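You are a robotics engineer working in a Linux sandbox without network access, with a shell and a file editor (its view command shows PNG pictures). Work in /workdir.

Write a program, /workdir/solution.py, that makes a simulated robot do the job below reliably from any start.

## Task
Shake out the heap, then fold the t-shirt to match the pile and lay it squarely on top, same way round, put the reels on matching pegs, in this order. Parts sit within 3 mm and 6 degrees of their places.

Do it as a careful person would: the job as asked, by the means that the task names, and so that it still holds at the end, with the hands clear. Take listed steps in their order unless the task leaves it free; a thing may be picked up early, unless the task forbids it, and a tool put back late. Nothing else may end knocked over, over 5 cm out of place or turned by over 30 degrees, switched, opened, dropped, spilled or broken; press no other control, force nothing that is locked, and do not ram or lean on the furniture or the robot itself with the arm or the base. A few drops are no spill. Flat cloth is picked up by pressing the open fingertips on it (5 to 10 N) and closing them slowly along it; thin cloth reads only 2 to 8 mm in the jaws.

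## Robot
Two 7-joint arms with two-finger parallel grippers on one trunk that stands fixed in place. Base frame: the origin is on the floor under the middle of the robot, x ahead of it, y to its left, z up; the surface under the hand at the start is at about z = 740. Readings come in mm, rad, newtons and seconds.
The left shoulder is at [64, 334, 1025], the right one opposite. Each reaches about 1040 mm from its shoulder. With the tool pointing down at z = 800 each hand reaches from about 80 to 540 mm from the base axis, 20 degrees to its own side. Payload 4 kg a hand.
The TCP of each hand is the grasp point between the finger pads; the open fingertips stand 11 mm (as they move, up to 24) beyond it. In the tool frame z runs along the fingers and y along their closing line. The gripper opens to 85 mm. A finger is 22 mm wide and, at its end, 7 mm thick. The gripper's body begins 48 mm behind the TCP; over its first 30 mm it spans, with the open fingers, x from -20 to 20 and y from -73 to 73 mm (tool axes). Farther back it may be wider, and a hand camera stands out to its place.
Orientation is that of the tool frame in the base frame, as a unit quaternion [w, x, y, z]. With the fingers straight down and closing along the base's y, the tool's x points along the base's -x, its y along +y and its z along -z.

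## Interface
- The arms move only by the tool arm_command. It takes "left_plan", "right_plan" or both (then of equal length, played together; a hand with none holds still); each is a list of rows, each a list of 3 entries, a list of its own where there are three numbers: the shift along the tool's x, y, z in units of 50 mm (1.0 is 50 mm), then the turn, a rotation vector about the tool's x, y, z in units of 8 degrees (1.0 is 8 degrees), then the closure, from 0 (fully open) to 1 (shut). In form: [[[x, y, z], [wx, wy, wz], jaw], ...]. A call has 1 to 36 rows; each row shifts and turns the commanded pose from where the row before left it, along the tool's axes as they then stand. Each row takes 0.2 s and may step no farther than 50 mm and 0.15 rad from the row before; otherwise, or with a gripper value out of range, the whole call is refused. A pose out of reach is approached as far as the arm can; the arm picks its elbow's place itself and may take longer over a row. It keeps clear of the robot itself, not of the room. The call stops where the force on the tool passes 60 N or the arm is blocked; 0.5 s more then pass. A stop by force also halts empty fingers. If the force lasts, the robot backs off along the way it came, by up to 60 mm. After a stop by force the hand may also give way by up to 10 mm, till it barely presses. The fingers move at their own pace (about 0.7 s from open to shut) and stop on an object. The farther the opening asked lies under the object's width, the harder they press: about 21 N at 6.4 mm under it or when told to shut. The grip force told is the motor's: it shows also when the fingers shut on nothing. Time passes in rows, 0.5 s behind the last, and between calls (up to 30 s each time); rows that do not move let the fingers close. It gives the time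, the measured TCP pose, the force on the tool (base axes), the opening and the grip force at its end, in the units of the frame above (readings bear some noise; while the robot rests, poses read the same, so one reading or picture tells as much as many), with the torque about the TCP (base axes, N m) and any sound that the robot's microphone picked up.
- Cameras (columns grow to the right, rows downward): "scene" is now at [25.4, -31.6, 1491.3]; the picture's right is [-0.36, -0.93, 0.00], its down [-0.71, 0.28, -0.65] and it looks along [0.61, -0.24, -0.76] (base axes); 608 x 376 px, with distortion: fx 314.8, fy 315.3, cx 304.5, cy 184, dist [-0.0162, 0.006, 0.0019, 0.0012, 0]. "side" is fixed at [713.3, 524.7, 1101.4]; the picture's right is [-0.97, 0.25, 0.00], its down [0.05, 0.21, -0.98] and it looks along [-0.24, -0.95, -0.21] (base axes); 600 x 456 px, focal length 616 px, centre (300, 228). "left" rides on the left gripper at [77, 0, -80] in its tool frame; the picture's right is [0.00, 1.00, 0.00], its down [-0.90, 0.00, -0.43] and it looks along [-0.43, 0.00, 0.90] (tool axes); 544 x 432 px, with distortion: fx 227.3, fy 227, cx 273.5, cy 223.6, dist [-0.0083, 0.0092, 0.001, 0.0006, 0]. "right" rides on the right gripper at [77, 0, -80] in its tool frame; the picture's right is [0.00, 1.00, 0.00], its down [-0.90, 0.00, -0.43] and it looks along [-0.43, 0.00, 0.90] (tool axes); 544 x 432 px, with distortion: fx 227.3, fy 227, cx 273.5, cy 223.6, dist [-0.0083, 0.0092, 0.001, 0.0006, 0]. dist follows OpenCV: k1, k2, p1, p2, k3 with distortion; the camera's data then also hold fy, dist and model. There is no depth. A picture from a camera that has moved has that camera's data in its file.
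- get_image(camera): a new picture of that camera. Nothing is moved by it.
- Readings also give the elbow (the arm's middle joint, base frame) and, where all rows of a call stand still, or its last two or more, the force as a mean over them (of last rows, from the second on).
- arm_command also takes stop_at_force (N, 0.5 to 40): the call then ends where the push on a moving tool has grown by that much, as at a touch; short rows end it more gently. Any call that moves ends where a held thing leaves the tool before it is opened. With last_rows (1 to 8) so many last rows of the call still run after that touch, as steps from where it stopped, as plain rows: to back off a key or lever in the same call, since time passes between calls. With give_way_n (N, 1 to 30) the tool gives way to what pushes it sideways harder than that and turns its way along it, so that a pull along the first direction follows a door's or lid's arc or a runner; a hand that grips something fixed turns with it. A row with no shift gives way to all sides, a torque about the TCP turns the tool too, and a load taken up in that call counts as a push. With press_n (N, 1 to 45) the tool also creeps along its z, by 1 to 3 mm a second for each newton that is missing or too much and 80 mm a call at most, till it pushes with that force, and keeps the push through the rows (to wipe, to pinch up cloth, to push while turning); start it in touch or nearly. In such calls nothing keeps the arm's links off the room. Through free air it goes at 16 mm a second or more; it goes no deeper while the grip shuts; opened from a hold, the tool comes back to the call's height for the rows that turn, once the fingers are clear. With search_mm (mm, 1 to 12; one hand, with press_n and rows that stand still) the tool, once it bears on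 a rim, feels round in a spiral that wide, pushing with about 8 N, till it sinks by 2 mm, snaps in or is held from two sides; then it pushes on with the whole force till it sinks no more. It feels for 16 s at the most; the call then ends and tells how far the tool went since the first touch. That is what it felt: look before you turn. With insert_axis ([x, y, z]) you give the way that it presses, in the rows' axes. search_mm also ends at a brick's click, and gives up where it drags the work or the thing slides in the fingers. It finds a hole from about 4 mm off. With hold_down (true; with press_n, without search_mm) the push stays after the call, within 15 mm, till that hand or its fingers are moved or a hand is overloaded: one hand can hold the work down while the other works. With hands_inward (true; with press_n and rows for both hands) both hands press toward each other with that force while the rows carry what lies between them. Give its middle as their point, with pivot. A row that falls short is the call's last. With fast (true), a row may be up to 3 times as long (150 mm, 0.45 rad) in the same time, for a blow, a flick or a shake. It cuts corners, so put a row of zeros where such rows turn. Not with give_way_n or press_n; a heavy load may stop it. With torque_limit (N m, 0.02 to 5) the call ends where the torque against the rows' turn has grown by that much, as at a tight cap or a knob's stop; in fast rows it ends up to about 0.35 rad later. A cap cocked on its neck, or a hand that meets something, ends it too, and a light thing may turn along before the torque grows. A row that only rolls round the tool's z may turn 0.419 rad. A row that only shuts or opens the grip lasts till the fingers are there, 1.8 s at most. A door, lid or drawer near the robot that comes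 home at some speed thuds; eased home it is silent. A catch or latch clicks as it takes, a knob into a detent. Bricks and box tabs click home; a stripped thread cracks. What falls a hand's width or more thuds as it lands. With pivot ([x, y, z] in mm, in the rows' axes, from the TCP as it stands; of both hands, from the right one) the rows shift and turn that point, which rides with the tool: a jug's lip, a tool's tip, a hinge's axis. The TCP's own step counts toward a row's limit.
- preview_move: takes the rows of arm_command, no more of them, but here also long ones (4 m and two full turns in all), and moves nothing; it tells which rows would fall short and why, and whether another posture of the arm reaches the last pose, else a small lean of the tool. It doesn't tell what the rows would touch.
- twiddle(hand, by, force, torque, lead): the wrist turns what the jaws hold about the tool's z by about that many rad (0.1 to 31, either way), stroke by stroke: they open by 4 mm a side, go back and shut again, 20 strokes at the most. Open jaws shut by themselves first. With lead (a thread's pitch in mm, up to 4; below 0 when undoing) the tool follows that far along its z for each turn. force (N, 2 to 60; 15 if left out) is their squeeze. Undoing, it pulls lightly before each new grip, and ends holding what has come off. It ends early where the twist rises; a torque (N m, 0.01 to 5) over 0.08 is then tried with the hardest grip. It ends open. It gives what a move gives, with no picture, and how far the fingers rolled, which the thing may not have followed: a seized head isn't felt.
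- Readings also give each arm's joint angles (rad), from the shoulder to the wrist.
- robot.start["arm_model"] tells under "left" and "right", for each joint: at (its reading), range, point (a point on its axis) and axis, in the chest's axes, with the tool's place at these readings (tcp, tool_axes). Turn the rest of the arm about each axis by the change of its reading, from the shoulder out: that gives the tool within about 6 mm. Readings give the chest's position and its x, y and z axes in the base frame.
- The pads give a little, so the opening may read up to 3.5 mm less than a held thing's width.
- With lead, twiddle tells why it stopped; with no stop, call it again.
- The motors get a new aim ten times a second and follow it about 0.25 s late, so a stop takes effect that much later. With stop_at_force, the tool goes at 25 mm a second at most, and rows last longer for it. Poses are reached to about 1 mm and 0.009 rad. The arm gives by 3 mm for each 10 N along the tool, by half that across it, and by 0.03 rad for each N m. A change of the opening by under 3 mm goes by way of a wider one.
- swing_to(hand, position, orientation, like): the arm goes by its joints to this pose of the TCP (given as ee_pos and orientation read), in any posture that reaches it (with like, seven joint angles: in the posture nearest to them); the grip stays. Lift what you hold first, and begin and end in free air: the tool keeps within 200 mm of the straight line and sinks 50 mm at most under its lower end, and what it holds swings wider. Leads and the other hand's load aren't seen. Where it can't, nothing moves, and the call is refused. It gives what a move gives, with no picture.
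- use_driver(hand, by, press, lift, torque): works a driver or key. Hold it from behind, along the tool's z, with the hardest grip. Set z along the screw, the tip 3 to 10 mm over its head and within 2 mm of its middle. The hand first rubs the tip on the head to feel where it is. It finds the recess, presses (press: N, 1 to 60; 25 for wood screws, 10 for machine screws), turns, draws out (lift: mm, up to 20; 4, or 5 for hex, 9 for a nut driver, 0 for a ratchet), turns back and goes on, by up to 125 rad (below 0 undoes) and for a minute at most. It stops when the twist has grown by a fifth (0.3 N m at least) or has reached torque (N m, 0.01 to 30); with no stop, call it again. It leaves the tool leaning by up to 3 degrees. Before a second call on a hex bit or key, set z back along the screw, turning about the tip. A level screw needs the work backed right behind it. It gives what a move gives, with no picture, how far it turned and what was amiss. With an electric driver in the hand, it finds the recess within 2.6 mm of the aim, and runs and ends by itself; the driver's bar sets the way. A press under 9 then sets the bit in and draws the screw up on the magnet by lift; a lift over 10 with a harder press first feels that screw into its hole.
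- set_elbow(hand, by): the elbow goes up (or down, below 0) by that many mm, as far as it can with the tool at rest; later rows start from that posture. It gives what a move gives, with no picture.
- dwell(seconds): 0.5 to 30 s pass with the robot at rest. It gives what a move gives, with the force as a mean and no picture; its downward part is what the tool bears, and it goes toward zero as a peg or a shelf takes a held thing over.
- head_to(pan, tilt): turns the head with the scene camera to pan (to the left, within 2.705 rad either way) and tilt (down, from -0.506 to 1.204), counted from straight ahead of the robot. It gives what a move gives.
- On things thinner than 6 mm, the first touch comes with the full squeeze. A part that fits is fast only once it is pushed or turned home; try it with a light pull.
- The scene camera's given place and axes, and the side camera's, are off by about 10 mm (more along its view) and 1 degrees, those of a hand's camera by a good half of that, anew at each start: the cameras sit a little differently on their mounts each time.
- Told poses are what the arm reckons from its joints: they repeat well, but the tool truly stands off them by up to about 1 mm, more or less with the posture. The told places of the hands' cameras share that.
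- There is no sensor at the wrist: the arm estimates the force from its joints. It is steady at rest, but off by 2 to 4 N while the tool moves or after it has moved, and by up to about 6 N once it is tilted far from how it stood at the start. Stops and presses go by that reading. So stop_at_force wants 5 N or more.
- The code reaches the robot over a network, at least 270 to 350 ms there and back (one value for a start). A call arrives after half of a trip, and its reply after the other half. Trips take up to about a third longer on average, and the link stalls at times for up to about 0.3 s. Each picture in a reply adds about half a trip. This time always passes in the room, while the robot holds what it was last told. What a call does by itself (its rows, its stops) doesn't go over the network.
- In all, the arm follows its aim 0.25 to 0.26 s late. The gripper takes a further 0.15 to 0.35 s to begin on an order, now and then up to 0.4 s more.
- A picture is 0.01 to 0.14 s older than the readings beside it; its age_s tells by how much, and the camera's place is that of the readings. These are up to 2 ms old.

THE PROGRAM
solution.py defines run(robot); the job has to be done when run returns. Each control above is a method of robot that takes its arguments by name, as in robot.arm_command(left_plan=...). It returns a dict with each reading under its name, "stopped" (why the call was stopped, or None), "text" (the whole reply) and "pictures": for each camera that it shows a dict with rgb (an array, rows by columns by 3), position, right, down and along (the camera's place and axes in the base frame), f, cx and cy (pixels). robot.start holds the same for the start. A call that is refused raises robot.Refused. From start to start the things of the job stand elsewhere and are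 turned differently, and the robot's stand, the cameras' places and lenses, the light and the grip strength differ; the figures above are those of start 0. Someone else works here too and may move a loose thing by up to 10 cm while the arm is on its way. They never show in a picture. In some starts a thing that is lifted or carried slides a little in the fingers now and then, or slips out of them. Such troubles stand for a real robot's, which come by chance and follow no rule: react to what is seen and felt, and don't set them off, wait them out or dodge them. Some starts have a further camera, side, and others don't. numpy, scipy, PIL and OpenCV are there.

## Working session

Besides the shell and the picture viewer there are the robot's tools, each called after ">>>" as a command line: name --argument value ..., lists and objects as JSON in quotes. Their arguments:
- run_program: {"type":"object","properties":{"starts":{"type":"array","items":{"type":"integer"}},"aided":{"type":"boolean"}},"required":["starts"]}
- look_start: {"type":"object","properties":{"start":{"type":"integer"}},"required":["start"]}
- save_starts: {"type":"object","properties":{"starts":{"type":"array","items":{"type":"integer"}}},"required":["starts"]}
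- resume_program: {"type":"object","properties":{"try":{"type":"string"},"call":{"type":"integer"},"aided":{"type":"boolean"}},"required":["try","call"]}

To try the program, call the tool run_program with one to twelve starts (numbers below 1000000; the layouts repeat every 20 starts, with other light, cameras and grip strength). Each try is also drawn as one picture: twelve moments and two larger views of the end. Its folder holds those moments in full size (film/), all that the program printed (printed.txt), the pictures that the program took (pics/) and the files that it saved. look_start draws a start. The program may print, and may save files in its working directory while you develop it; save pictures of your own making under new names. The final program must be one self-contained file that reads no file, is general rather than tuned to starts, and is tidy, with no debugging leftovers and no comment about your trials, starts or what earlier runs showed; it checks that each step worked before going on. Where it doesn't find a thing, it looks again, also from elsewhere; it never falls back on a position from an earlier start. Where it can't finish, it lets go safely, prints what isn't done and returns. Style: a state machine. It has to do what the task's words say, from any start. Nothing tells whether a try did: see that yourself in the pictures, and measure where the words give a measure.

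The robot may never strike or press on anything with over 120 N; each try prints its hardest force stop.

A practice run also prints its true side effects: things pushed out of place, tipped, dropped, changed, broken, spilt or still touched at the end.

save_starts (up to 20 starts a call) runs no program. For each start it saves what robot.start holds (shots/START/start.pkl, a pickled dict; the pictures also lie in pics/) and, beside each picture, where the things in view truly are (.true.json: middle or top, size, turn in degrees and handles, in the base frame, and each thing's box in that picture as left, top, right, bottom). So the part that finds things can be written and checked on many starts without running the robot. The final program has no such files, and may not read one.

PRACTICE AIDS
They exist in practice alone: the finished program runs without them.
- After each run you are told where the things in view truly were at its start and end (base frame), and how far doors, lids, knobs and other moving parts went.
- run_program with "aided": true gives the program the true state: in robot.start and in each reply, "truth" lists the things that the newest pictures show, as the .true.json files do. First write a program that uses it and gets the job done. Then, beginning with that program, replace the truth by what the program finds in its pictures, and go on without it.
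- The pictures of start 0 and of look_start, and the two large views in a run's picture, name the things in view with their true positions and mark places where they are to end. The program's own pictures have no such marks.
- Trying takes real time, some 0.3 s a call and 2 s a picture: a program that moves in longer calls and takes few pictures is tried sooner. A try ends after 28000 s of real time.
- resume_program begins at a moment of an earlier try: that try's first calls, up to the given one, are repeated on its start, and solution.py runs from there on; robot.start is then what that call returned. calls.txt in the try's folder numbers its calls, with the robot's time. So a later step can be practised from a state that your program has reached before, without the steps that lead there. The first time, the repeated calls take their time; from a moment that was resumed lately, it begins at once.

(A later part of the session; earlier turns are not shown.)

View /workdir/v/a.png

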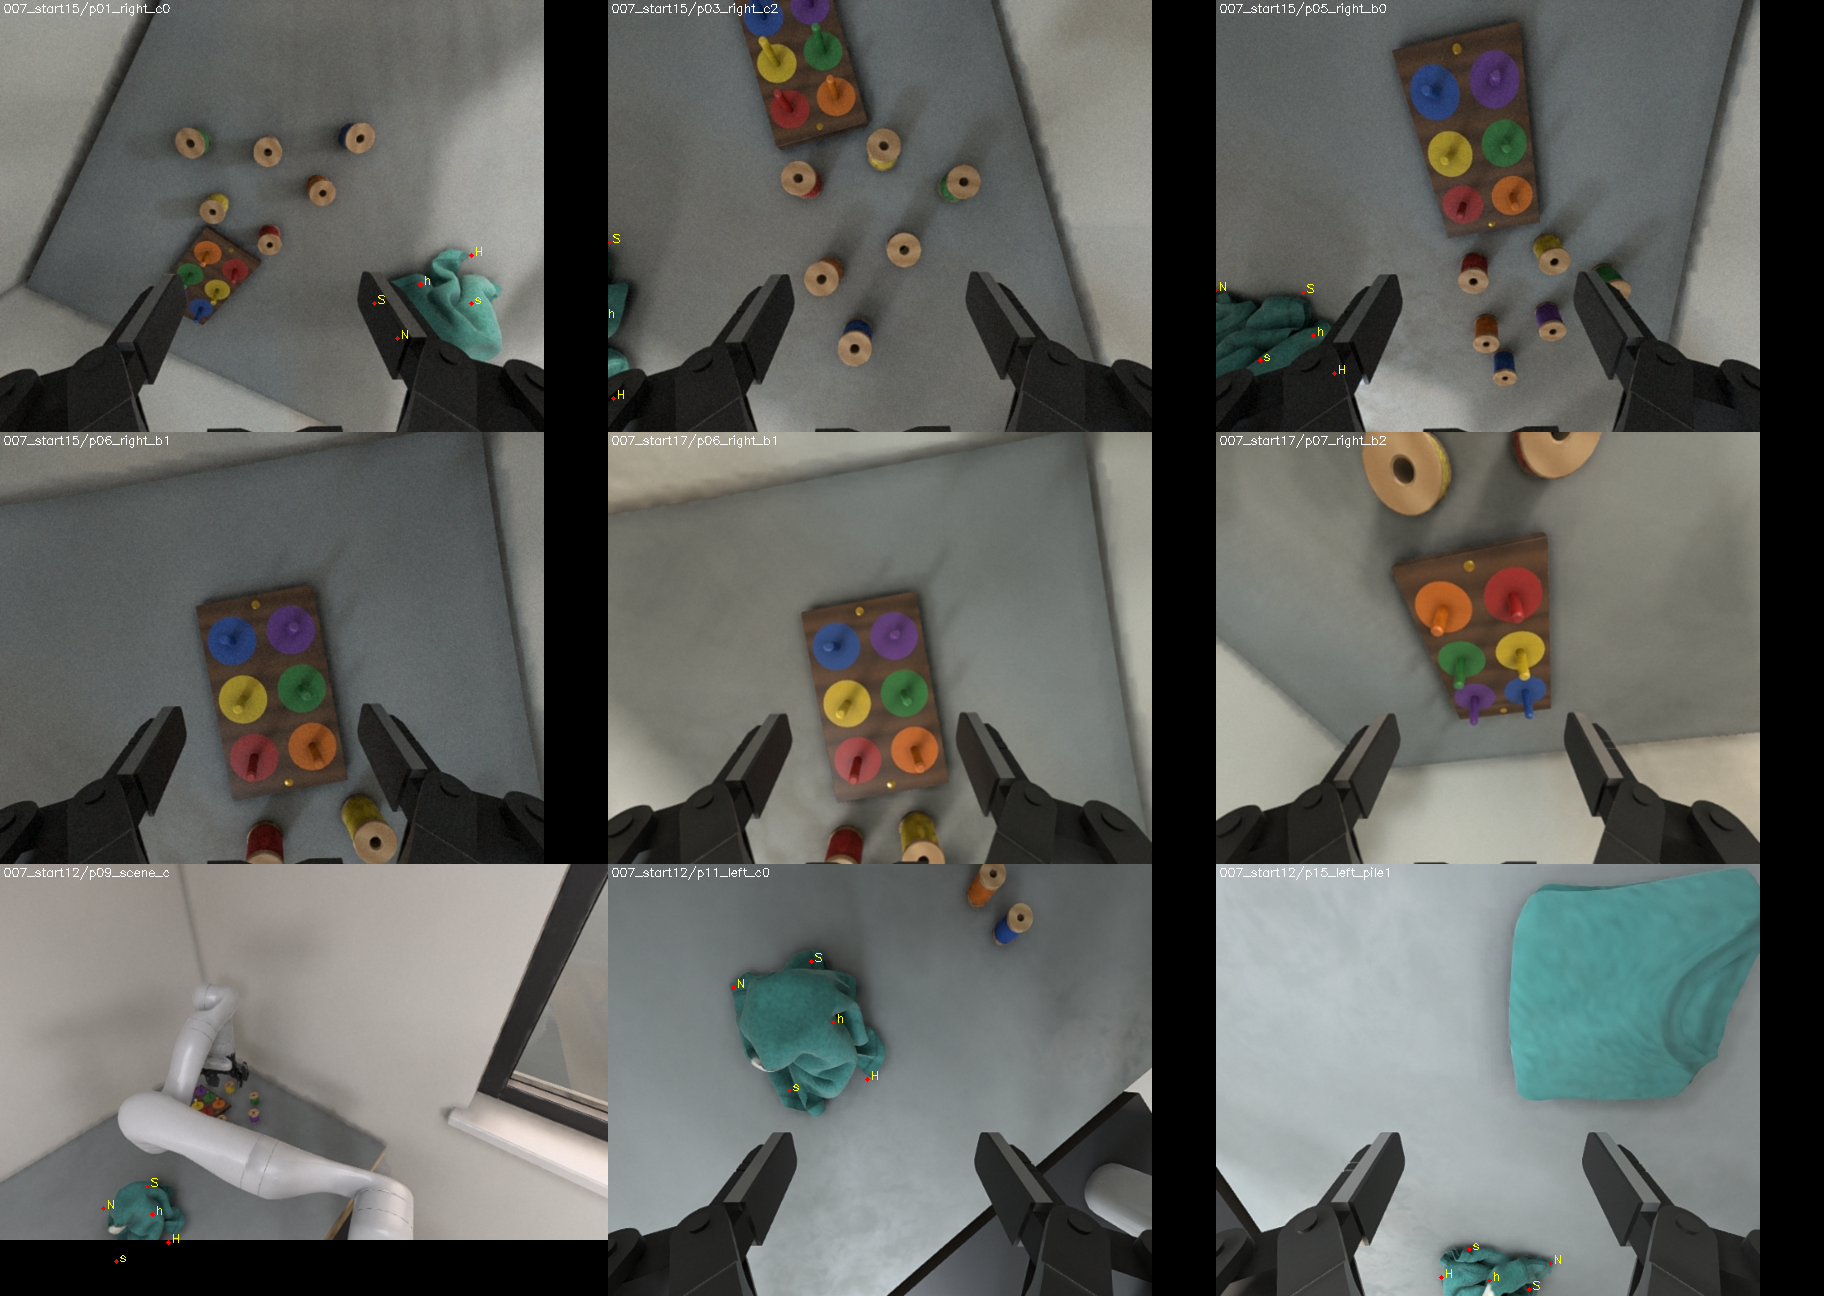

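```bash
cd /workdir; ls; ls dev runs | head -80; cat dev/lib.py
```

```text
dev
pics
runs
shots
solution.py
start0
v
dev:
__pycache__
lib.py
mont.py
show.py
t.py

runs:
002_start18
003_start0
004_start0
004_start1
005_start0
005_start1
005_start2
005_start3
006_start0
007_start0
007_start1
007_start12
007_start15
007_start17
007_start19
007_start2
007_start3
007_start4
007_start5
007_start6
007_start7
import os, time, pickle, numpy as np, cv2
from scipy.spatial.transform import Rotation as Rot
TABLE=740.0
def log(*a,**k):
    with open('log.txt','a') as f: print(*a,file=f)
SH={'left':np.array([60.,330,1025]),'right':np.array([60.,-330,1025])}
A=lambda *a: np.array(a,float)
def unit(v): v=np.asarray(v,float); return v/(np.linalg.norm(v)+1e-12)
def orient(az,tilt=0,roll=0):
    """degrees: lean by tilt towards azimuth az, camera outward, then roll (ccw from above)"""
    return Rot.from_euler('ZY',[az,-tilt],degrees=True)*Rot.from_euler('z',roll,degrees=True)*Rot.from_euler('x',180,degrees=True)
def azim(h,p): return np.degrees(np.arctan2(p[1]-SH[h][1],p[0]-SH[h][0]))
def grip_rot(h,p,close_az,tilt=0):
    """tool down closing along azimuth close_az, camera as far outward as can be"""
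    az=azim(h,p); yaw=close_az+90
    yaw=az+((yaw-az+90)%180-90)
    return orient(yaw,tilt)
FLIP=Rot.from_euler('x',180,degrees=True)
def split(h,p,R):
    """lean (rotation vector from straight down) and yaw, unwrapped about the arm's own direction"""
    z=R.apply([0,0,1]); ax=np.cross([0,0,-1.],z); lean=unit(ax)*np.arctan2(np.linalg.norm(ax),-z[2])
    x=(Rot.from_rotvec(-lean)*R).apply([1,0,0]); az=np.radians(azim(h,p-310*z))
    return np.r_[lean,az+(np.arctan2(x[1],x[0])-az+np.pi)%(2*np.pi)-np.pi]
def join(v): return Rot.from_rotvec(v[:3])*Rot.from_rotvec([0,0,v[3]])*FLIP
def lean(az,tilt,yaw):
    a=np.radians(az); return join(np.r_[np.radians(tilt)*A(np.sin(a),-np.cos(a),0),np.radians(yaw)])
class Cam:
    def __init__(s,p):
        s.rgb=p.get('rgb'); s.c=np.array(p['position'],float)
        s.R=Rot.from_matrix(np.array([p['right'],p['down'],p['along']],float).T).as_matrix()
        s.K=np.array([[p['f'],0,p['cx']],[0,p.get('fy',p['f']),p['cy']],[0,0,1.]]); s.d=np.array(p.get('dist',np.zeros(5)),float)
    def px(s,P):
        q=(np.asarray(P,float)-s.c)@s.R; z=np.maximum(q[...,2],1e-3); x=np.clip(q[...,0]/z,-3,3); y=np.clip(q[...,1]/z,-3,3)
        r2=x*x+y*y; k1,k2,p1,p2,k3=s.d; g=1+k1*r2+k2*r2*r2
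        return np.stack([s.K[0,0]*(x*g+2*p1*x*y+p2*(r2+2*x*x))+s.K[0,2],s.K[1,1]*(y*g+p1*(r2+2*y*y)+2*p2*x*y)+s.K[1,2]],-1)
    def ray(s,uv):
        uv=np.asarray(uv,float); n=cv2.undistortPoints(uv.reshape(-1,1,2),s.K,s.d).reshape(-1,2)
        return (np.c_[n,np.ones(len(n))]@s.R.T).reshape(uv.shape[:-1]+(3,))
    def on(s,uv,z=TABLE):
        r=s.ray(uv); return s.c+r*((z-s.c[2])/r[...,2:])
    def ortho(s,x0=100,x1=900,y0=-500,y1=500,res=2,z=TABLE+3):
        X,Y=np.meshgrid(np.arange(x1,x0,-res),np.arange(y1,y0,-res),indexing='ij')
        uv=s.px(np.stack([X,Y,np.full(X.shape,z)],-1)).astype(np.float32)
        return cv2.remap(s.rgb,uv[...,0],uv[...,1],cv2.INTER_CUBIC)
class Bot:
    def __init__(s,robot):
        s.robot=robot; s.r=robot.start; s.t0=time.time(); s.n=0
        s.jaw={h:(1.0 if s.r[h+'_gripper_force']>3 or s.r[h+'_grip_width']<3 else round(max(0,1-s.r[h+'_grip_width']/85),2)) for h in SH}
        s.truth=s.r.get('truth'); s.k=0
    def pos(s,h): return np.array(s.r[h+'_ee_pos'],float)
    def rot(s,h): q=s.r[h+'_orientation']; return Rot.from_quat([q[1],q[2],q[3],q[0]])
    def log(s,tag):
        r=s.r; f=lambda v:np.round(v).astype(int).tolist()
        log(f"#{s.n} t={r['clock']} real={time.time()-s.t0:.0f} {tag}",*[f"{h[0]}:{f(r[h+'_ee_pos'])} w{r[h+'_grip_width']} F{f(r[h+'_contact_force'])}" for h in SH],(r['stopped'] or '')[:60],*[l[:170] for l in r['text'].split('\n') if 'reach' in l or 'sound' in l],flush=True)
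    def call(s,name,tag='',**k):
        s.r=getattr(s.robot,name)(**k); s.n+=1; s.log(tag or name)
        if 'out of reach' in s.r['text'] and s.strict: raise SystemExit('reach')
        return s.r
    strict=True
    def go(s,*ways,step=48,turn=0.145,tag='go',**opt):
        """each way: dict hand->(pos,rot,jaw) (None keeps), optional n / step"""
        cur={h:(s.pos(h),s.rot(h),s.jaw[h]) for h in SH}
        hands=[h for h in SH if any(h in w for w in ways)]
        plan={h:[] for h in hands}
        for w in ways:
            tg={}
            for h in hands:
                t=tuple(w.get(h,()))+(None,)*3
                tg[h]=tuple(cur[h][i] if t[i] is None else (np.array(t[i],float) if i==0 else t[i]) for i in range(3))
            n=w.get('n',1)
            for h in hands:
                n=max(n,int(np.ceil(np.linalg.norm(tg[h][0]-cur[h][0])/w.get('step',step))),int(np.ceil(np.linalg.norm(split(h,*tg[h][:2])-split(h,*cur[h][:2]))*1.12/turn)))
            for h in hands:
                (p0,R0,j0),(p1,R1,j1)=cur[h],tg[h]; v0,v1=split(h,p0,R0),split(h,p1,R1)
                for i in range(n):
                    R=join(v0+(v1-v0)*i/n); rv=(R.inv()*join(v0+(v1-v0)*(i+1)/n)).as_rotvec()*n
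                    j=j0+(j1-j0)*(i+1)/n if w.get('ramp') else j1
                    plan[h].append([(R.inv().apply((p1-p0)/n)/50).tolist(),(np.degrees(rv/n)/8).tolist(),float(j)])
                cur[h]=tg[h]
        N=len(plan[hands[0]])
        for i in range(0,N,36):
            s.call('arm_command',tag,**{h+'_plan':plan[h][i:i+36] for h in hands},**opt)
            if s.r['stopped']: break
        for h in hands: s.jaw[h]=cur[h][2]
        return s.r
    def pic(s,cam,tag=''):
        x=s.robot.get_image(camera=cam); s.n+=1; s.truth=x.get('truth',s.truth)
        p=x['pictures'][cam]; s.k+=1
        pickle.dump(dict(pic=p,truth=s.truth,r={k:v for k,v in s.r.items() if k not in('pictures','arm_model')}),open(f'p{s.k:02d}_{cam}_{tag}.pkl','wb'))
        return Cam(p)
    def shirt(s,show=True):
        t=[t for t in (s.r.get('truth') or s.truth) if 'mended' in t['name']][0]
        if show: log('   truth',np.array(t['own_corners'],int).tolist(),t['neck'],t['lies_open'],t['top_z'])
        return np.array(t['own_corners'],float)
def ext(w):
    """how far the tips stand beyond the TCP at opening w"""
    return 24.3-56*(1-np.sqrt(1-((w/2-6.2)/56)**2))

L,R='left','right'
def pinch(b,h,p,close_az,w=45,tilt=0,force=6,pre=()):
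    rot=grip_rot(h,p,close_az,tilt); j=1-w/85
    b.go(*pre,{h:(A(p[0],p[1],TABLE+80),rot,j)},{h:(A(p[0],p[1],TABLE+ext(w)+14),),'n':1},step=110,turn=0.35,fast=True,tag='over')
    q=A(p[0],p[1],TABLE+ext(w)-5)
    b.go({h:(q,),'n':4},{h:(q+A(0,0,24.3-ext(w)),None,1.0),'n':4,'ramp':1},{h:(q+A(0,0,25-ext(w)),),'n':2},stop_at_force=force,last_rows=6,tag='pinch')
    b.jaw[h]=1.0

def tilt_for(h,p):
    d=np.hypot(*(np.asarray(p)[:2]-SH[h][:2])); dz=p[2]-SH[h][2]
    for t in sorted(range(-40,96,2),key=abs):
        wr,wz=d-310*np.sin(np.radians(t)),dz+310*np.cos(np.radians(t)); r=np.hypot(wr,wz)
        if 300<r<712:
            fore=np.degrees(np.arctan2(wz,wr)-np.arccos((r*r+314**2-421**2)/(2*r*314)))
            if abs(fore-(t-90))<106: return t
    return 90
def at(h,p,yaw=None,jaw=None,tilt=None):
    p=np.array(p,float); az=azim(h,p)
    return (p,lean(az,tilt_for(h,p) if tilt is None else tilt,az if yaw is None else yaw),jaw)
def yaw_for(h,p,close_az):
    az=azim(h,p); return az+((close_az+90-az+90)%180-90)
def yaw_now(b,h): return np.degrees(split(h,b.pos(h),b.rot(h))[3])
def heading(d): return np.degrees(np.arctan2(d[1],d[0]))
X1,Y1,RES=900,520,2.0
def to_xy(rc): rc=np.asarray(rc,float); return np.stack([X1-rc[...,0]*RES,Y1-rc[...,1]*RES],-1)
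def to_rc(xy): xy=np.asarray(xy,float); return np.stack([(X1-xy[...,0])/RES,(Y1-xy[...,1])/RES],-1)
def teal(rgb):
    f=cv2.GaussianBlur(rgb.astype(np.float32),(0,0),0.8)+4; r,g,b=f[...,0],f[...,1],f[...,2]
    return ((g-r)/(g+r)>0.21)&(b>0.68*g)&(b<1.2*g)&(g>22)
def cloth_mask(cam,z=TABLE+4,skip=None):
    o=cam.ortho(160,X1,-520,Y1,RES,z); m=teal(o).astype(np.uint8)
    if skip is not None: m[skip>0]=0
    m=cv2.morphologyEx(m,cv2.MORPH_OPEN,np.ones((3,3),np.uint8))
    return m
def blobs(m,least=2500):
    cs,_=cv2.findContours(m,cv2.RETR_EXTERNAL,cv2.CHAIN_APPROX_NONE)
    return [to_xy(c[:,0,::-1]) for c in sorted(cs,key=cv2.contourArea,reverse=True) if cv2.contourArea(c)*RES*RES>least]
def fill(polys,grow=0):
    m=np.zeros((int((X1-160)/RES),int((Y1+520)/RES)),np.uint8)
    for p in polys: cv2.fillPoly(m,[np.round(to_rc(p)[:,::-1]*8).astype(np.int32)],1,shift=3)
    return cv2.dilate(m,cv2.getStructuringElement(cv2.MORPH_ELLIPSE,(2*int(grow/RES)+1,)*2)) if grow else m
def pinch2(b,tg,w=45,mode=0):
    """tg: hand->(xy,close_az)"""
    j=1-w/85; ps={h:at(h,A(*p,TABLE+ext(w)),yaw_for(h,p,c)) for h,(p,c) in tg.items()}
    ps={h:(A(*tg[h][0],TABLE)-v[1].apply([0,0,ext(w)]),v[1]) for h,v in ps.items()}
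    up=lambda dz,jaw=None:{h:(v[0]+A(0,0,dz),v[1],jaw) for h,v in ps.items()}
    b.go(up(70,j),dict(up(18),n=2),step=110,turn=0.35,fast=True,tag='over')
    for h in tg: b.go({h:up(-3)[h],'n':3},stop_at_force=6,tag='touch')
    if mode==0: b.go(dict({h:(b.pos(h)+A(0,0,1),None,1.0) for h in tg},n=1),dict({h:() for h in tg},n=1),tag='close')
    elif mode==1: b.go(dict({h:(None,None,1.0) for h in tg},n=2),press_n=7,tag='close')
    else: b.go(dict({h:(None,None,1.0) for h in tg},n=3,ramp=1),press_n=7,tag='close')
def chroma(rgb,ref=None):
    f=np.log(cv2.GaussianBlur(rgb.astype(np.float32),(0,0),0.8)+6)
    c=np.stack([f[...,1]-f[...,0],f[...,1]-f[...,2]],-1)
    s=c[::3,::3][(rgb[::3,::3].max(-1)>55)&(np.abs(c[::3,::3]).max(-1)<0.3)]
    return c-np.median(s,0)
def teal(rgb):
    c=chroma(rgb); return (c[...,0]>0.33)&(np.abs(c[...,1]-0.13*c[...,0])<0.1+0.2*c[...,0])
```

```bash
cd /workdir; cat solution.py; cat dev/show.py
```

```text
import sys,re; sys.path.insert(0,'/workdir/dev')
from lib import *
FAST=dict(step=120,turn=0.38,fast=True)
def calib(b,S):
    c=np.mean([t['centre'] for t in b.truth if 'reel' in t['name']],0)[:2]
    b.go({L:at(L,(400,0,1030),40),R:at(R,(*c,980),-140)},**FAST); b.pic(R,'c0')
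    b.go({L:at(L,(400,200,1030),0),R:at(R,(*(c+(40,0)),890),-100)},**FAST); b.pic(R,'c1')
    b.go({R:at(R,(*(c+(-30,0)),900),-15,tilt=25)},**FAST); b.pic(R,'c2')
    b.go({R:at(R,(*(c+(40,0)),890),70)},**FAST); b.pic(R,'c3')
    b.go({R:at(R,(720,-450,900),-10)},**FAST); b.pic(R,'b0')
    b.go({R:at(R,(770,-450,850),-10,tilt=24)},**FAST); b.pic(R,'b1')
    b.go({R:at(R,(740,-450,850),170,tilt=14)},**FAST); b.pic(R,'b2')
    b.go({R:at(R,(300,-560,1050),-40)},**FAST)
    for pan,tilt in((-0.2,0.95),(-0.9,0.6),(0,1.1)):
        b.call('head_to',pan=pan,tilt=tilt); b.pic('scene','c')
    b.go({L:at(L,(470,-300,930),-60,tilt=35)},**FAST); b.pic(L,'c0')
    b.go({L:at(L,(480,-330,900),30,tilt=35)},**FAST); b.pic(L,'c1')
    b.go({L:at(L,(480,-330,900),-150,tilt=35)},**FAST); b.pic(L,'c2')
    pc=[t['centre'] for t in b.truth if 'folded' in t['name']]; pc=pc[0] if pc else (550,300)
    b.go({L:at(L,(450,0,1000),-40)},{L:at(L,(pc[0],pc[1],960),0)},**FAST); b.pic(L,'pile0')
    b.go({L:at(L,(pc[0],pc[1],900),90)},**FAST); b.pic(L,'pile1')
    if S%2:
        b.go({L:at(L,(400,0,900),0)},**FAST)
        b.go({L:(None,None,0.5)},tag='one row half'); b.go({L:(None,None,1.0)},tag='one row shut'); b.go({L:(None,None,0.5),'n':3},tag='3 rows half')
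        b.go({L:(None,None,1.0),'n':4,'ramp':1},tag='ramp still'); b.go({L:(b.pos(L)+A(0,0,4),None,0.5),'n':4,'ramp':1},tag='ramp 1mm'); b.go({L:(b.pos(L)+A(0,0,12),None,1.0),'n':4,'ramp':1},tag='ramp 3mm')
    else:
        for w in (85,60,45,20,0):
            b.go({L:at(L,(350,0,TABLE+ext(w)+10),0,1-w/85)},{L:(),'n':2}); b.go({L:(A(350,0,TABLE+ext(w)-6),),'n':8},stop_at_force=6,tag='touch %d'%w); b.call('dwell',seconds=0.5)
def run(robot):
    S=int(re.search(r'start(\d+)',os.getcwd()).group(1))
    b=Bot(robot); b.strict=False
    if S>=12: return calib(b,S)
    across=90*(S//2%2); mode=S%3
    b.go({L:at(L,(330,480,1000)),R:at(R,(330,-480,1000))},**FAST); b.call('head_to',pan=-0.1,tilt=1.0)
    bl=blobs(cloth_mask(b.pic('scene','heap'))); heap=min(bl[:2],key=lambda c:c[:,1].mean()); skip=fill([max(bl[:2],key=lambda c:c[:,1].mean())],12)
    c=heap.mean(0)+A(-25,0)+(S//4)*A(15,25)
    b.go({R:at(R,(*c,900),20+40*(S//4))},{R:(A(*c,795),)},**FAST); b.go({R:(None,None,1.0),'n':2})
    def strip(h,a,e,top):
        y=yaw_now(b,h); p=b.pos(h)
        b.go({h:at(h,(p[0],p[1],p[2]+120),y)},{h:at(h,(*a,top))},step=80,turn=0.25,fast=True,tag='lift'); p=b.pos(h)
        b.go(*[{h:(p+A(0,0,dz),),'n':1} for dz in (70,70,-50,-50,70,70,-50,-50,0)],step=140,fast=True,tag='shake'); b.shirt()
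        b.go(*[{h:at(h,(*(a+(e-a)*t),top+(800-top)*min(1,t/0.9)))} for t in (0.3,0.6,0.9,1)],tag='glide'); b.shirt()
    def tip(h,o,tag):
        hp=b.pos(o)[:2]; d=unit(b.start-hp)
        P=np.vstack(blobs(cloth_mask(b.pic('scene',tag),skip=skip),1500)); P=P[np.abs((P-hp)@A(-d[1],d[0]))<200]; p=P[np.argmax((P-hp)@d)]
        b.go({h:at(h,(*(p+20*d),TABLE+170),yaw_for(h,p,heading(d)+90),0.3)},**FAST)
        m=cloth_mask(b.pic(h,tag),skip=skip); P=np.vstack(blobs(m,1500)); P=P[np.linalg.norm(P-p,axis=1)<110]; p=P[np.argmax(np.linalg.norm(P-hp,axis=1))]
        Q=to_xy(np.argwhere(m)); n=unit(Q[np.linalg.norm(Q-p,axis=1)<40].mean(0)-p)
        log('tip',p,n); pinch2(b,{h:(p+n*(17 if across else 10),heading(n)+across)},45,mode); b.shirt(); b.pic(h,tag+'g')
    def free(hs,far=True):
        b.go({**{h:(None,None,0.45) for h in hs},'n':1},{h:(b.pos(h)+A(0,0,70),) for h in hs},*([{h:at(h,(330,480 if h==L else -480,1000)) for h in hs}] if far else []),**FAST)
    b.start=A(600,20); strip(R,b.start,A(330,-270),1130); tip(L,R,'tip1'); free([R])
    b.start=A(620,-260); strip(L,b.start,A(260,110),1250); tip(R,L,'tip2')
    def spread(gap,hang,tag,x_end=260):
        yl,yr=yaw_now(b,L),yaw_now(b,R); z=TABLE+hang+40
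        two=lambda x,z,g:{L:at(L,(x,-100+g/2,z),yl),R:at(R,(x,-100-g/2,z),yr)}
        b.go({h:at(h,b.pos(h)+A(0,0,130),yaw_now(b,h)) for h in SH},two(540,z,gap),step=70,turn=0.22,fast=True,tag='up'); b.shirt()
        b.go(two(540,z,gap+140),stop_at_force=5,tag='stretch'); g=np.linalg.norm(b.pos(L)-b.pos(R))-22; log('gap',g)
        b.go(dict(two(540,z,g),n=1),*[dict(two(540+dx,z+dz,g),n=1) for dx,dz in ((0,50),(0,50),(0,-30),(0,-30),(60,50),(60,50),(-20,0),(-20,0),(40,0))],step=140,turn=0.43,fast=True,tag='shake'); b.shirt(); b.pic('scene',tag+'hang')
        b.go(two(600,z-20,g),two(450,TABLE+hang*0.55,g),two(x_end+40,790,g),two(x_end,775,g),tag='lay'); b.shirt()
        free([L,R]); C=b.shirt(); m=cloth_mask(b.pic('scene',tag),skip=skip); c=blobs(m)[0]
        b.go({L:at(L,(c[:,0].mean(),c[:,1].mean(),1060),0,0)},**FAST); m2=cloth_mask(b.pic(L,tag),skip=skip)
        return C,blobs(m2)[0],m2
    C,P,m=spread(340,300,'diag')
    N=np.array([t for t in b.truth if 'mended' in t['name']][0]['neck'])[:2]
    dist=lambda p:np.linalg.norm(P-p[:2],axis=1).min(); Q=to_xy(np.argwhere(m))
    if np.linalg.norm(C[0]-C[1])>230 and max(dist(C[0]),dist(C[1]))<15: pts=[C[0,:2],C[1,:2]]; gap=200
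    else:
        nrm=unit(N-(C[2,:2]+C[3,:2])/2); pts=[N+0.5*(C[k,:2]-N)+nrm*25 for k in (2,3)]; gap=170
    pts=sorted([P[np.argmin(np.linalg.norm(P-p,axis=1))] for p in pts],key=lambda p:-p[1]); tg={}
    for h,p in zip((L,R),pts):
        n=unit(Q[np.linalg.norm(Q-p,axis=1)<40].mean(0)-p); tg[h]=(p+n*(17 if across else 10),heading(n)+across)
    log('regrasp',tg); b.go({h:at(h,(*tg[h][0],900),yaw_for(h,*tg[h])) for h in SH},**FAST); pinch2(b,tg,45,mode); b.shirt()
    spread(gap,390,'flat',240)
import sys,glob; sys.path.insert(0,'/workdir/dev')
from lib import *
# show.py out mode cols files... ; mode raw | ortho | crop
out,mode,cols=sys.argv[1],sys.argv[2],int(sys.argv[3])
ims=[]
for f in sys.argv[4:]:
    d=pickle.load(open(f,'rb')); c=Cam(d['pic'])
    t=[t for t in (d['truth'] or []) if 'mended' in t['name']]
    pts=np.array(t[0]['own_corners']+[t[0]['neck']]) if t else np.zeros((0,3))
    if mode.startswith('ortho'):
        x0,x1,y0,y1,res=map(float,mode.split(':')[1:]) if ':' in mode else (170,800,-420,280,1.5)
        im=c.ortho(x0,x1,y0,y1,res)[:,:,::-1].copy(); uv=np.c_[(y1-pts[:,1])/res,(x1-pts[:,0])/res]
        for x in range(0,1000,100): cv2.line(im,(0,int((x1-x)/res)),(6,int((x1-x)/res)),(0,0,255)); cv2.putText(im,str(x),(7,int((x1-x)/res)+4),0,0.35,(0,0,255))
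        for y in range(-700,700,100): cv2.line(im,(int((y1-y)/res),im.shape[0]-6),(int((y1-y)/res),im.shape[0]),(0,0,255)); cv2.putText(im,str(y),(int((y1-y)/res)-10,im.shape[0]-8),0,0.35,(0,0,255))
    elif mode=='crop':
        u=c.px(np.array(t[0]['centre'])); r=c.K[0,0]*300/np.linalg.norm(t[0]['centre']-c.c); s=420/(2*r)
        im=cv2.warpAffine(c.rgb[:,:,::-1].copy(),np.array([[s,0,210-s*u[0]],[0,s,210-s*u[1]]]),(420,420),flags=cv2.INTER_CUBIC); uv=(c.px(pts)-u)*s+210
    else:
        im=np.zeros((432,608,3),np.uint8); x=c.rgb[:432,:608,::-1]; im[:x.shape[0],:x.shape[1]]=x; uv=c.px(pts)
    for p,n in zip(uv,'HhSsN'): cv2.circle(im,tuple(map(int,p)),2,(0,0,255),-1); cv2.putText(im,n,(int(p[0])+3,int(p[1])),0,0.4,(0,255,255))
    cv2.putText(im,f.replace('runs/','').replace('.pkl',''),(3,12),0,0.4,(255,255,255)); ims.append(im)
while len(ims)%cols: ims.append(np.zeros_like(ims[0]))
cv2.imwrite(out,np.vstack([np.hstack(ims[i:i+cols]) for i in range(0,len(ims),cols)]))
```

View /workdir/start0/pics/000_scene.png

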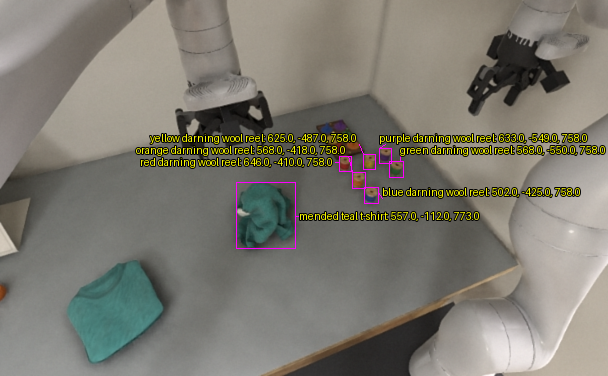

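```bash
cd /workdir; ls runs/007_start0 runs/007_start12; python3 dev/show.py v/a.png ortho:170:800:-420:280:1.7 4 runs/007_start{0,2,3,4,5,7}/p*_left_diag.pkl runs/007_start{0,2,3,4,5,7}/p*_left_flat.pkl; cat runs/007_start0/log.txt | cut -c1-190 | head -70
```

```text
runs/007_start0:
calls.txt
film
film.png
log.txt
p01_scene_heap.pkl
p02_scene_tip1.pkl
p03_left_tip1.pkl
p04_left_tip1g.pkl
p05_scene_tip2.pkl
p06_right_tip2.pkl
p07_right_tip2g.pkl
p08_scene_diaghang.pkl
p09_scene_diag.pkl
p10_left_diag.pkl
p11_scene_flathang.pkl
p12_scene_flat.pkl
p13_left_flat.pkl
pics
printed.txt
solution.py

runs/007_start12:
calls.txt
film
film.png
log.txt
p01_right_c0.pkl
p02_right_c1.pkl
p03_right_c2.pkl
p04_right_c3.pkl
p05_right_b0.pkl
p06_right_b1.pkl
p07_right_b2.pkl
p08_scene_c.pkl
p09_scene_c.pkl
p10_scene_c.pkl
p11_left_c0.pkl
p12_left_c1.pkl
p13_left_c2.pkl
p14_left_pile0.pkl
p15_left_pile1.pkl
pics
printed.txt
solution.py
#1 t=3.5 real=4 go l:[330, 481, 1000] w85.2 F[-1, 0, 0] r:[330, -480, 1001] w85.2 F[0, 1, -1] 
#2 t=5.0 real=6 head_to l:[331, 480, 1000] w85.2 F[-1, 0, 0] r:[330, -480, 1001] w85.2 F[0, 1, -1] 
#4 t=8.2 real=22 go l:[330, 481, 1000] w85.2 F[0, 0, 0] r:[542, -113, 796] w85.2 F[0, 0, -1] 
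#5 t=11.6 real=87 go l:[330, 480, 1000] w85.2 F[0, 1, 0] r:[542, -114, 796] w8.8 F[0, 0, 0] 
#6 t=13.8 real=133 lift l:[331, 480, 1000] w85.2 F[0, 0, 1] r:[600, 20, 1128] w8.0 F[-1, 1, -2] 
#7 t=15.9 real=167 shake l:[330, 480, 1000] w85.2 F[0, 0, 0] r:[600, 20, 1175] w8.0 F[-1, 1, -1]  right hand out of reach, approached as far as the arm can: row 1 (row 1: joint 4 at its end 
   truth [[570, -14, 1007], [603, 7, 1086], [695, 40, 1042], [593, 23, 986]] [626.0, 90.0, 1038.0] 0.14 1206.0
#8 t=20.2 real=234 glide l:[330, 480, 1000] w85.2 F[-1, 0, 0] r:[331, -271, 800] w8.0 F[0, 0, 1] 
   truth [[339, -239, 741], [345, -285, 747], [473, -212, 742], [394, -165, 741]] [409.0, -163.0, 759.0] 0.23 826.0
#10 t=23.9 real=297 go l:[494, -202, 912] w59.2 F[-1, 0, 1] r:[332, -270, 800] w8.0 F[1, -1, 0] 
tip [ 486. -206.] [-0.92809029 -0.37235522]
#12 t=26.5 real=337 over l:[477, -210, 780] w45.2 F[0, -1, 2] r:[332, -270, 800] w8.0 F[1, 0, -1] 
#13 t=28.4 real=360 touch l:[477, -210, 764] w45.6 F[-1, 0, 3] r:[332, -270, 800] w8.0 F[1, -1, -1] stopped in row 3 (left hand): the force on the tool changed 
#14 t=30.1 real=383 close l:[477, -210, 766] w2.4 F[-2, -1, 4] r:[332, -270, 800] w8.0 F[1, 0, -1] 
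   truth [[338, -240, 741], [344, -287, 747], [477, -211, 740], [394, -167, 741]] [408.0, -163.0, 755.0] 0.23 825.0
#16 t=33.5 real=431 go l:[477, -210, 766] w2.4 F[-2, 0, 5] r:[330, -480, 999] w46.8 F[0, 0, 0] 
#17 t=35.8 real=457 lift l:[619, -259, 1248] w2.4 F[-3, 4, -2] r:[330, -480, 1000] w46.8 F[0, 0, 0] 
#18 t=38.0 real=473 shake l:[618, -258, 1306] w2.4 F[-2, 3, 0] r:[330, -480, 1000] w46.8 F[-1, 0, 0]  left hand out of reach, approached as far as the arm can: row 1 (row 1: joint 4 at its e
   truth [[614, -303, 854], [640, -300, 996], [633, -273, 1291], [675, -306, 865]] [673.0, -227.0, 1069.0] 0.11 1307.0
#19 t=42.7 real=503 glide l:[260, 111, 800] w2.4 F[0, -1, 0] r:[330, -480, 1000] w46.8 F[0, 0, 1] 
   truth [[539, -232, 742], [460, -124, 758], [261, 109, 773], [620, -114, 741]] [414.0, -44.0, 742.0] 0.45 788.0
#21 t=45.6 real=524 go l:[261, 111, 799] w2.4 F[0, -1, 1] r:[557, -248, 909] w60.0 F[0, 0, -1] 
tip [ 540. -226.] [-0.69502635  0.71898426]
#23 t=48.6 real=546 over l:[261, 110, 799] w2.4 F[0, -1, 1] r:[533, -220, 780] w44.8 F[0, 1, -1] 
#24 t=50.5 real=560 touch l:[261, 110, 799] w2.4 F[0, -1, 1] r:[533, -219, 764] w45.2 F[0, -1, 1] stopped in row 3 (right hand): the force on the tool changed
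#25 t=52.2 real=574 close l:[261, 110, 799] w2.4 F[0, -1, 1] r:[533, -218, 766] w2.8 F[0, 0, 3] 
   truth [[530, -222, 742], [469, -124, 758], [262, 109, 773], [620, -114, 741]] [414.0, -44.0, 742.0] 0.45 788.0
#27 t=55.3 real=600 up l:[540, 70, 1080] w2.4 F[-2, -1, -1] r:[539, -271, 1079] w2.8 F[0, 0, 0] 
   truth [[536, -275, 1055], [538, -187, 928], [541, 69, 1054], [606, -224, 771]] [532.0, -12.0, 832.0] 0.25 1074.0
#28 t=59.0 real=624 stretch l:[540, 138, 1080] w2.4 F[-1, -4, -1] r:[539, -339, 1079] w2.8 F[0, 2, 0] 
gap 455.20151927670975
#29 t=62.8 real=651 shake l:[578, 128, 1081] w2.4 F[-2, -1, 1] r:[580, -328, 1080] w2.8 F[-1, 3, 0] 
   truth [[577, -332, 1056], [621, -156, 920], [580, 127, 1055], [640, -223, 794]] [623.0, -5.0, 869.0] 0.24 1075.0
#31 t=66.6 real=681 lay l:[261, 127, 774] w2.4 F[0, -2, 2] r:[259, -329, 775] w2.8 F[1, 1, 0] 
   truth [[248, -333, 753], [392, -161, 747], [263, 126, 748], [511, -233, 750]] [444.0, -11.0, 742.0] 0.68 772.0
#32 t=70.3 real=698 go l:[330, 482, 999] w46.4 F[-1, -1, -1] r:[331, -480, 1000] w46.4 F[0, 1, -1] 
   truth [[245, -356, 742], [391, -166, 747], [263, 100, 746], [511, -234, 750]] [439.0, -14.0, 742.0] 0.69 775.0
#34 t=73.8 real=703 go l:[340, -133, 1059] w85.2 F[-1, 1, 0] r:[330, -480, 1000] w46.4 F[0, 1, 0] 
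regrasp {'left': (array([360.16897884,  42.76294003]), np.float64(-112.52596776094313)), 'right': (array([ 478.26617735, -112.29187624]), np.float64(-166.7507514845497))}
#36 t=76.9 real=707 go l:[361, 42, 899] w85.2 F[-1, -1, 1] r:[480, -112, 900] w46.4 F[0, -1, 0] 
#37 t=78.9 real=710 over l:[361, 42, 780] w45.2 F[-1, 0, 2] r:[478, -112, 781] w45.2 F[-1, 0, -1] 
#38 t=80.8 real=724 touch l:[360, 42, 764] w45.6 F[-1, -1, 3] r:[478, -112, 781] w45.2 F[-1, 0, -1] stopped in row 3 (left hand): the force on the tool changed 
#39 t=82.7 real=742 touch l:[360, 42, 764] w45.2 F[-1, 0, 2] r:[479, -112, 764] w45.6 F[-1, 1, 1] stopped in row 3 (right hand): the force on the tool changed
#40 t=84.5 real=762 close l:[361, 41, 766] w3.2 F[0, -1, 4] r:[478, -112, 766] w3.2 F[-2, 1, 3] 
   truth [[263, -348, 742], [407, -153, 747], [269, 108, 747], [524, -231, 749]] [443.0, -8.0, 756.0] 0.64 775.0
#41 t=87.1 real=792 up l:[541, -15, 1168] w3.2 F[-2, 0, 0] r:[539, -184, 1169] w3.2 F[-2, 0, -2] 
   truth [[511, -249, 824], [510, -30, 809], [485, 40, 1052], [605, -189, 1072]] [576.0, -95.0, 1148.0] 0.15 1165.0
#42 t=89.1 real=810 stretch l:[540, -2, 1169] w3.2 F[-1, -3, 1] r:[539, -199, 1170] w3.6 F[0, 2, 0] stopped in row 1 (left hand): the force on the tool changed 
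gap 174.80470014712552
#43 t=92.3 real=840 shake l:[581, -11, 1170] w3.2 F[-2, -1, 0] r:[580, -189, 1168] w3.2 F[0, 0, 0] 
   truth [[601, -257, 825], [610, -26, 810], [550, 58, 1054], [638, -212, 1066]] [604.0, -92.0, 1156.0] 0.18 1174.0
#45 t=98.2 real=888 lay l:[240, -13, 774] w3.2 F[-1, -1, 2] r:[239, -188, 776] w3.2 F[1, 1, 1] 
   truth [[543, -260, 750], [540, -8, 742], [255, 83, 743], [325, -184, 754]] [259.0, -93.0, 767.0] 0.75 775.0
#46 t=102.1 real=911 go l:[330, 480, 1000] w47.2 F[-1, -1, 0] r:[328, -481, 999] w46.4 F[-1, 0, 0] 
   truth [[543, -260, 750], [540, -8, 743], [256, 83, 743], [326, -181, 754]] [267.0, -90.0, 759.0] 0.76 773.0
#48 t=106.2 real=917 go l:[389, -103, 1060] w85.2 F[-1, -2, 0] r:[329, -480, 999] w46.4 F[-1, 0, 0] 
```

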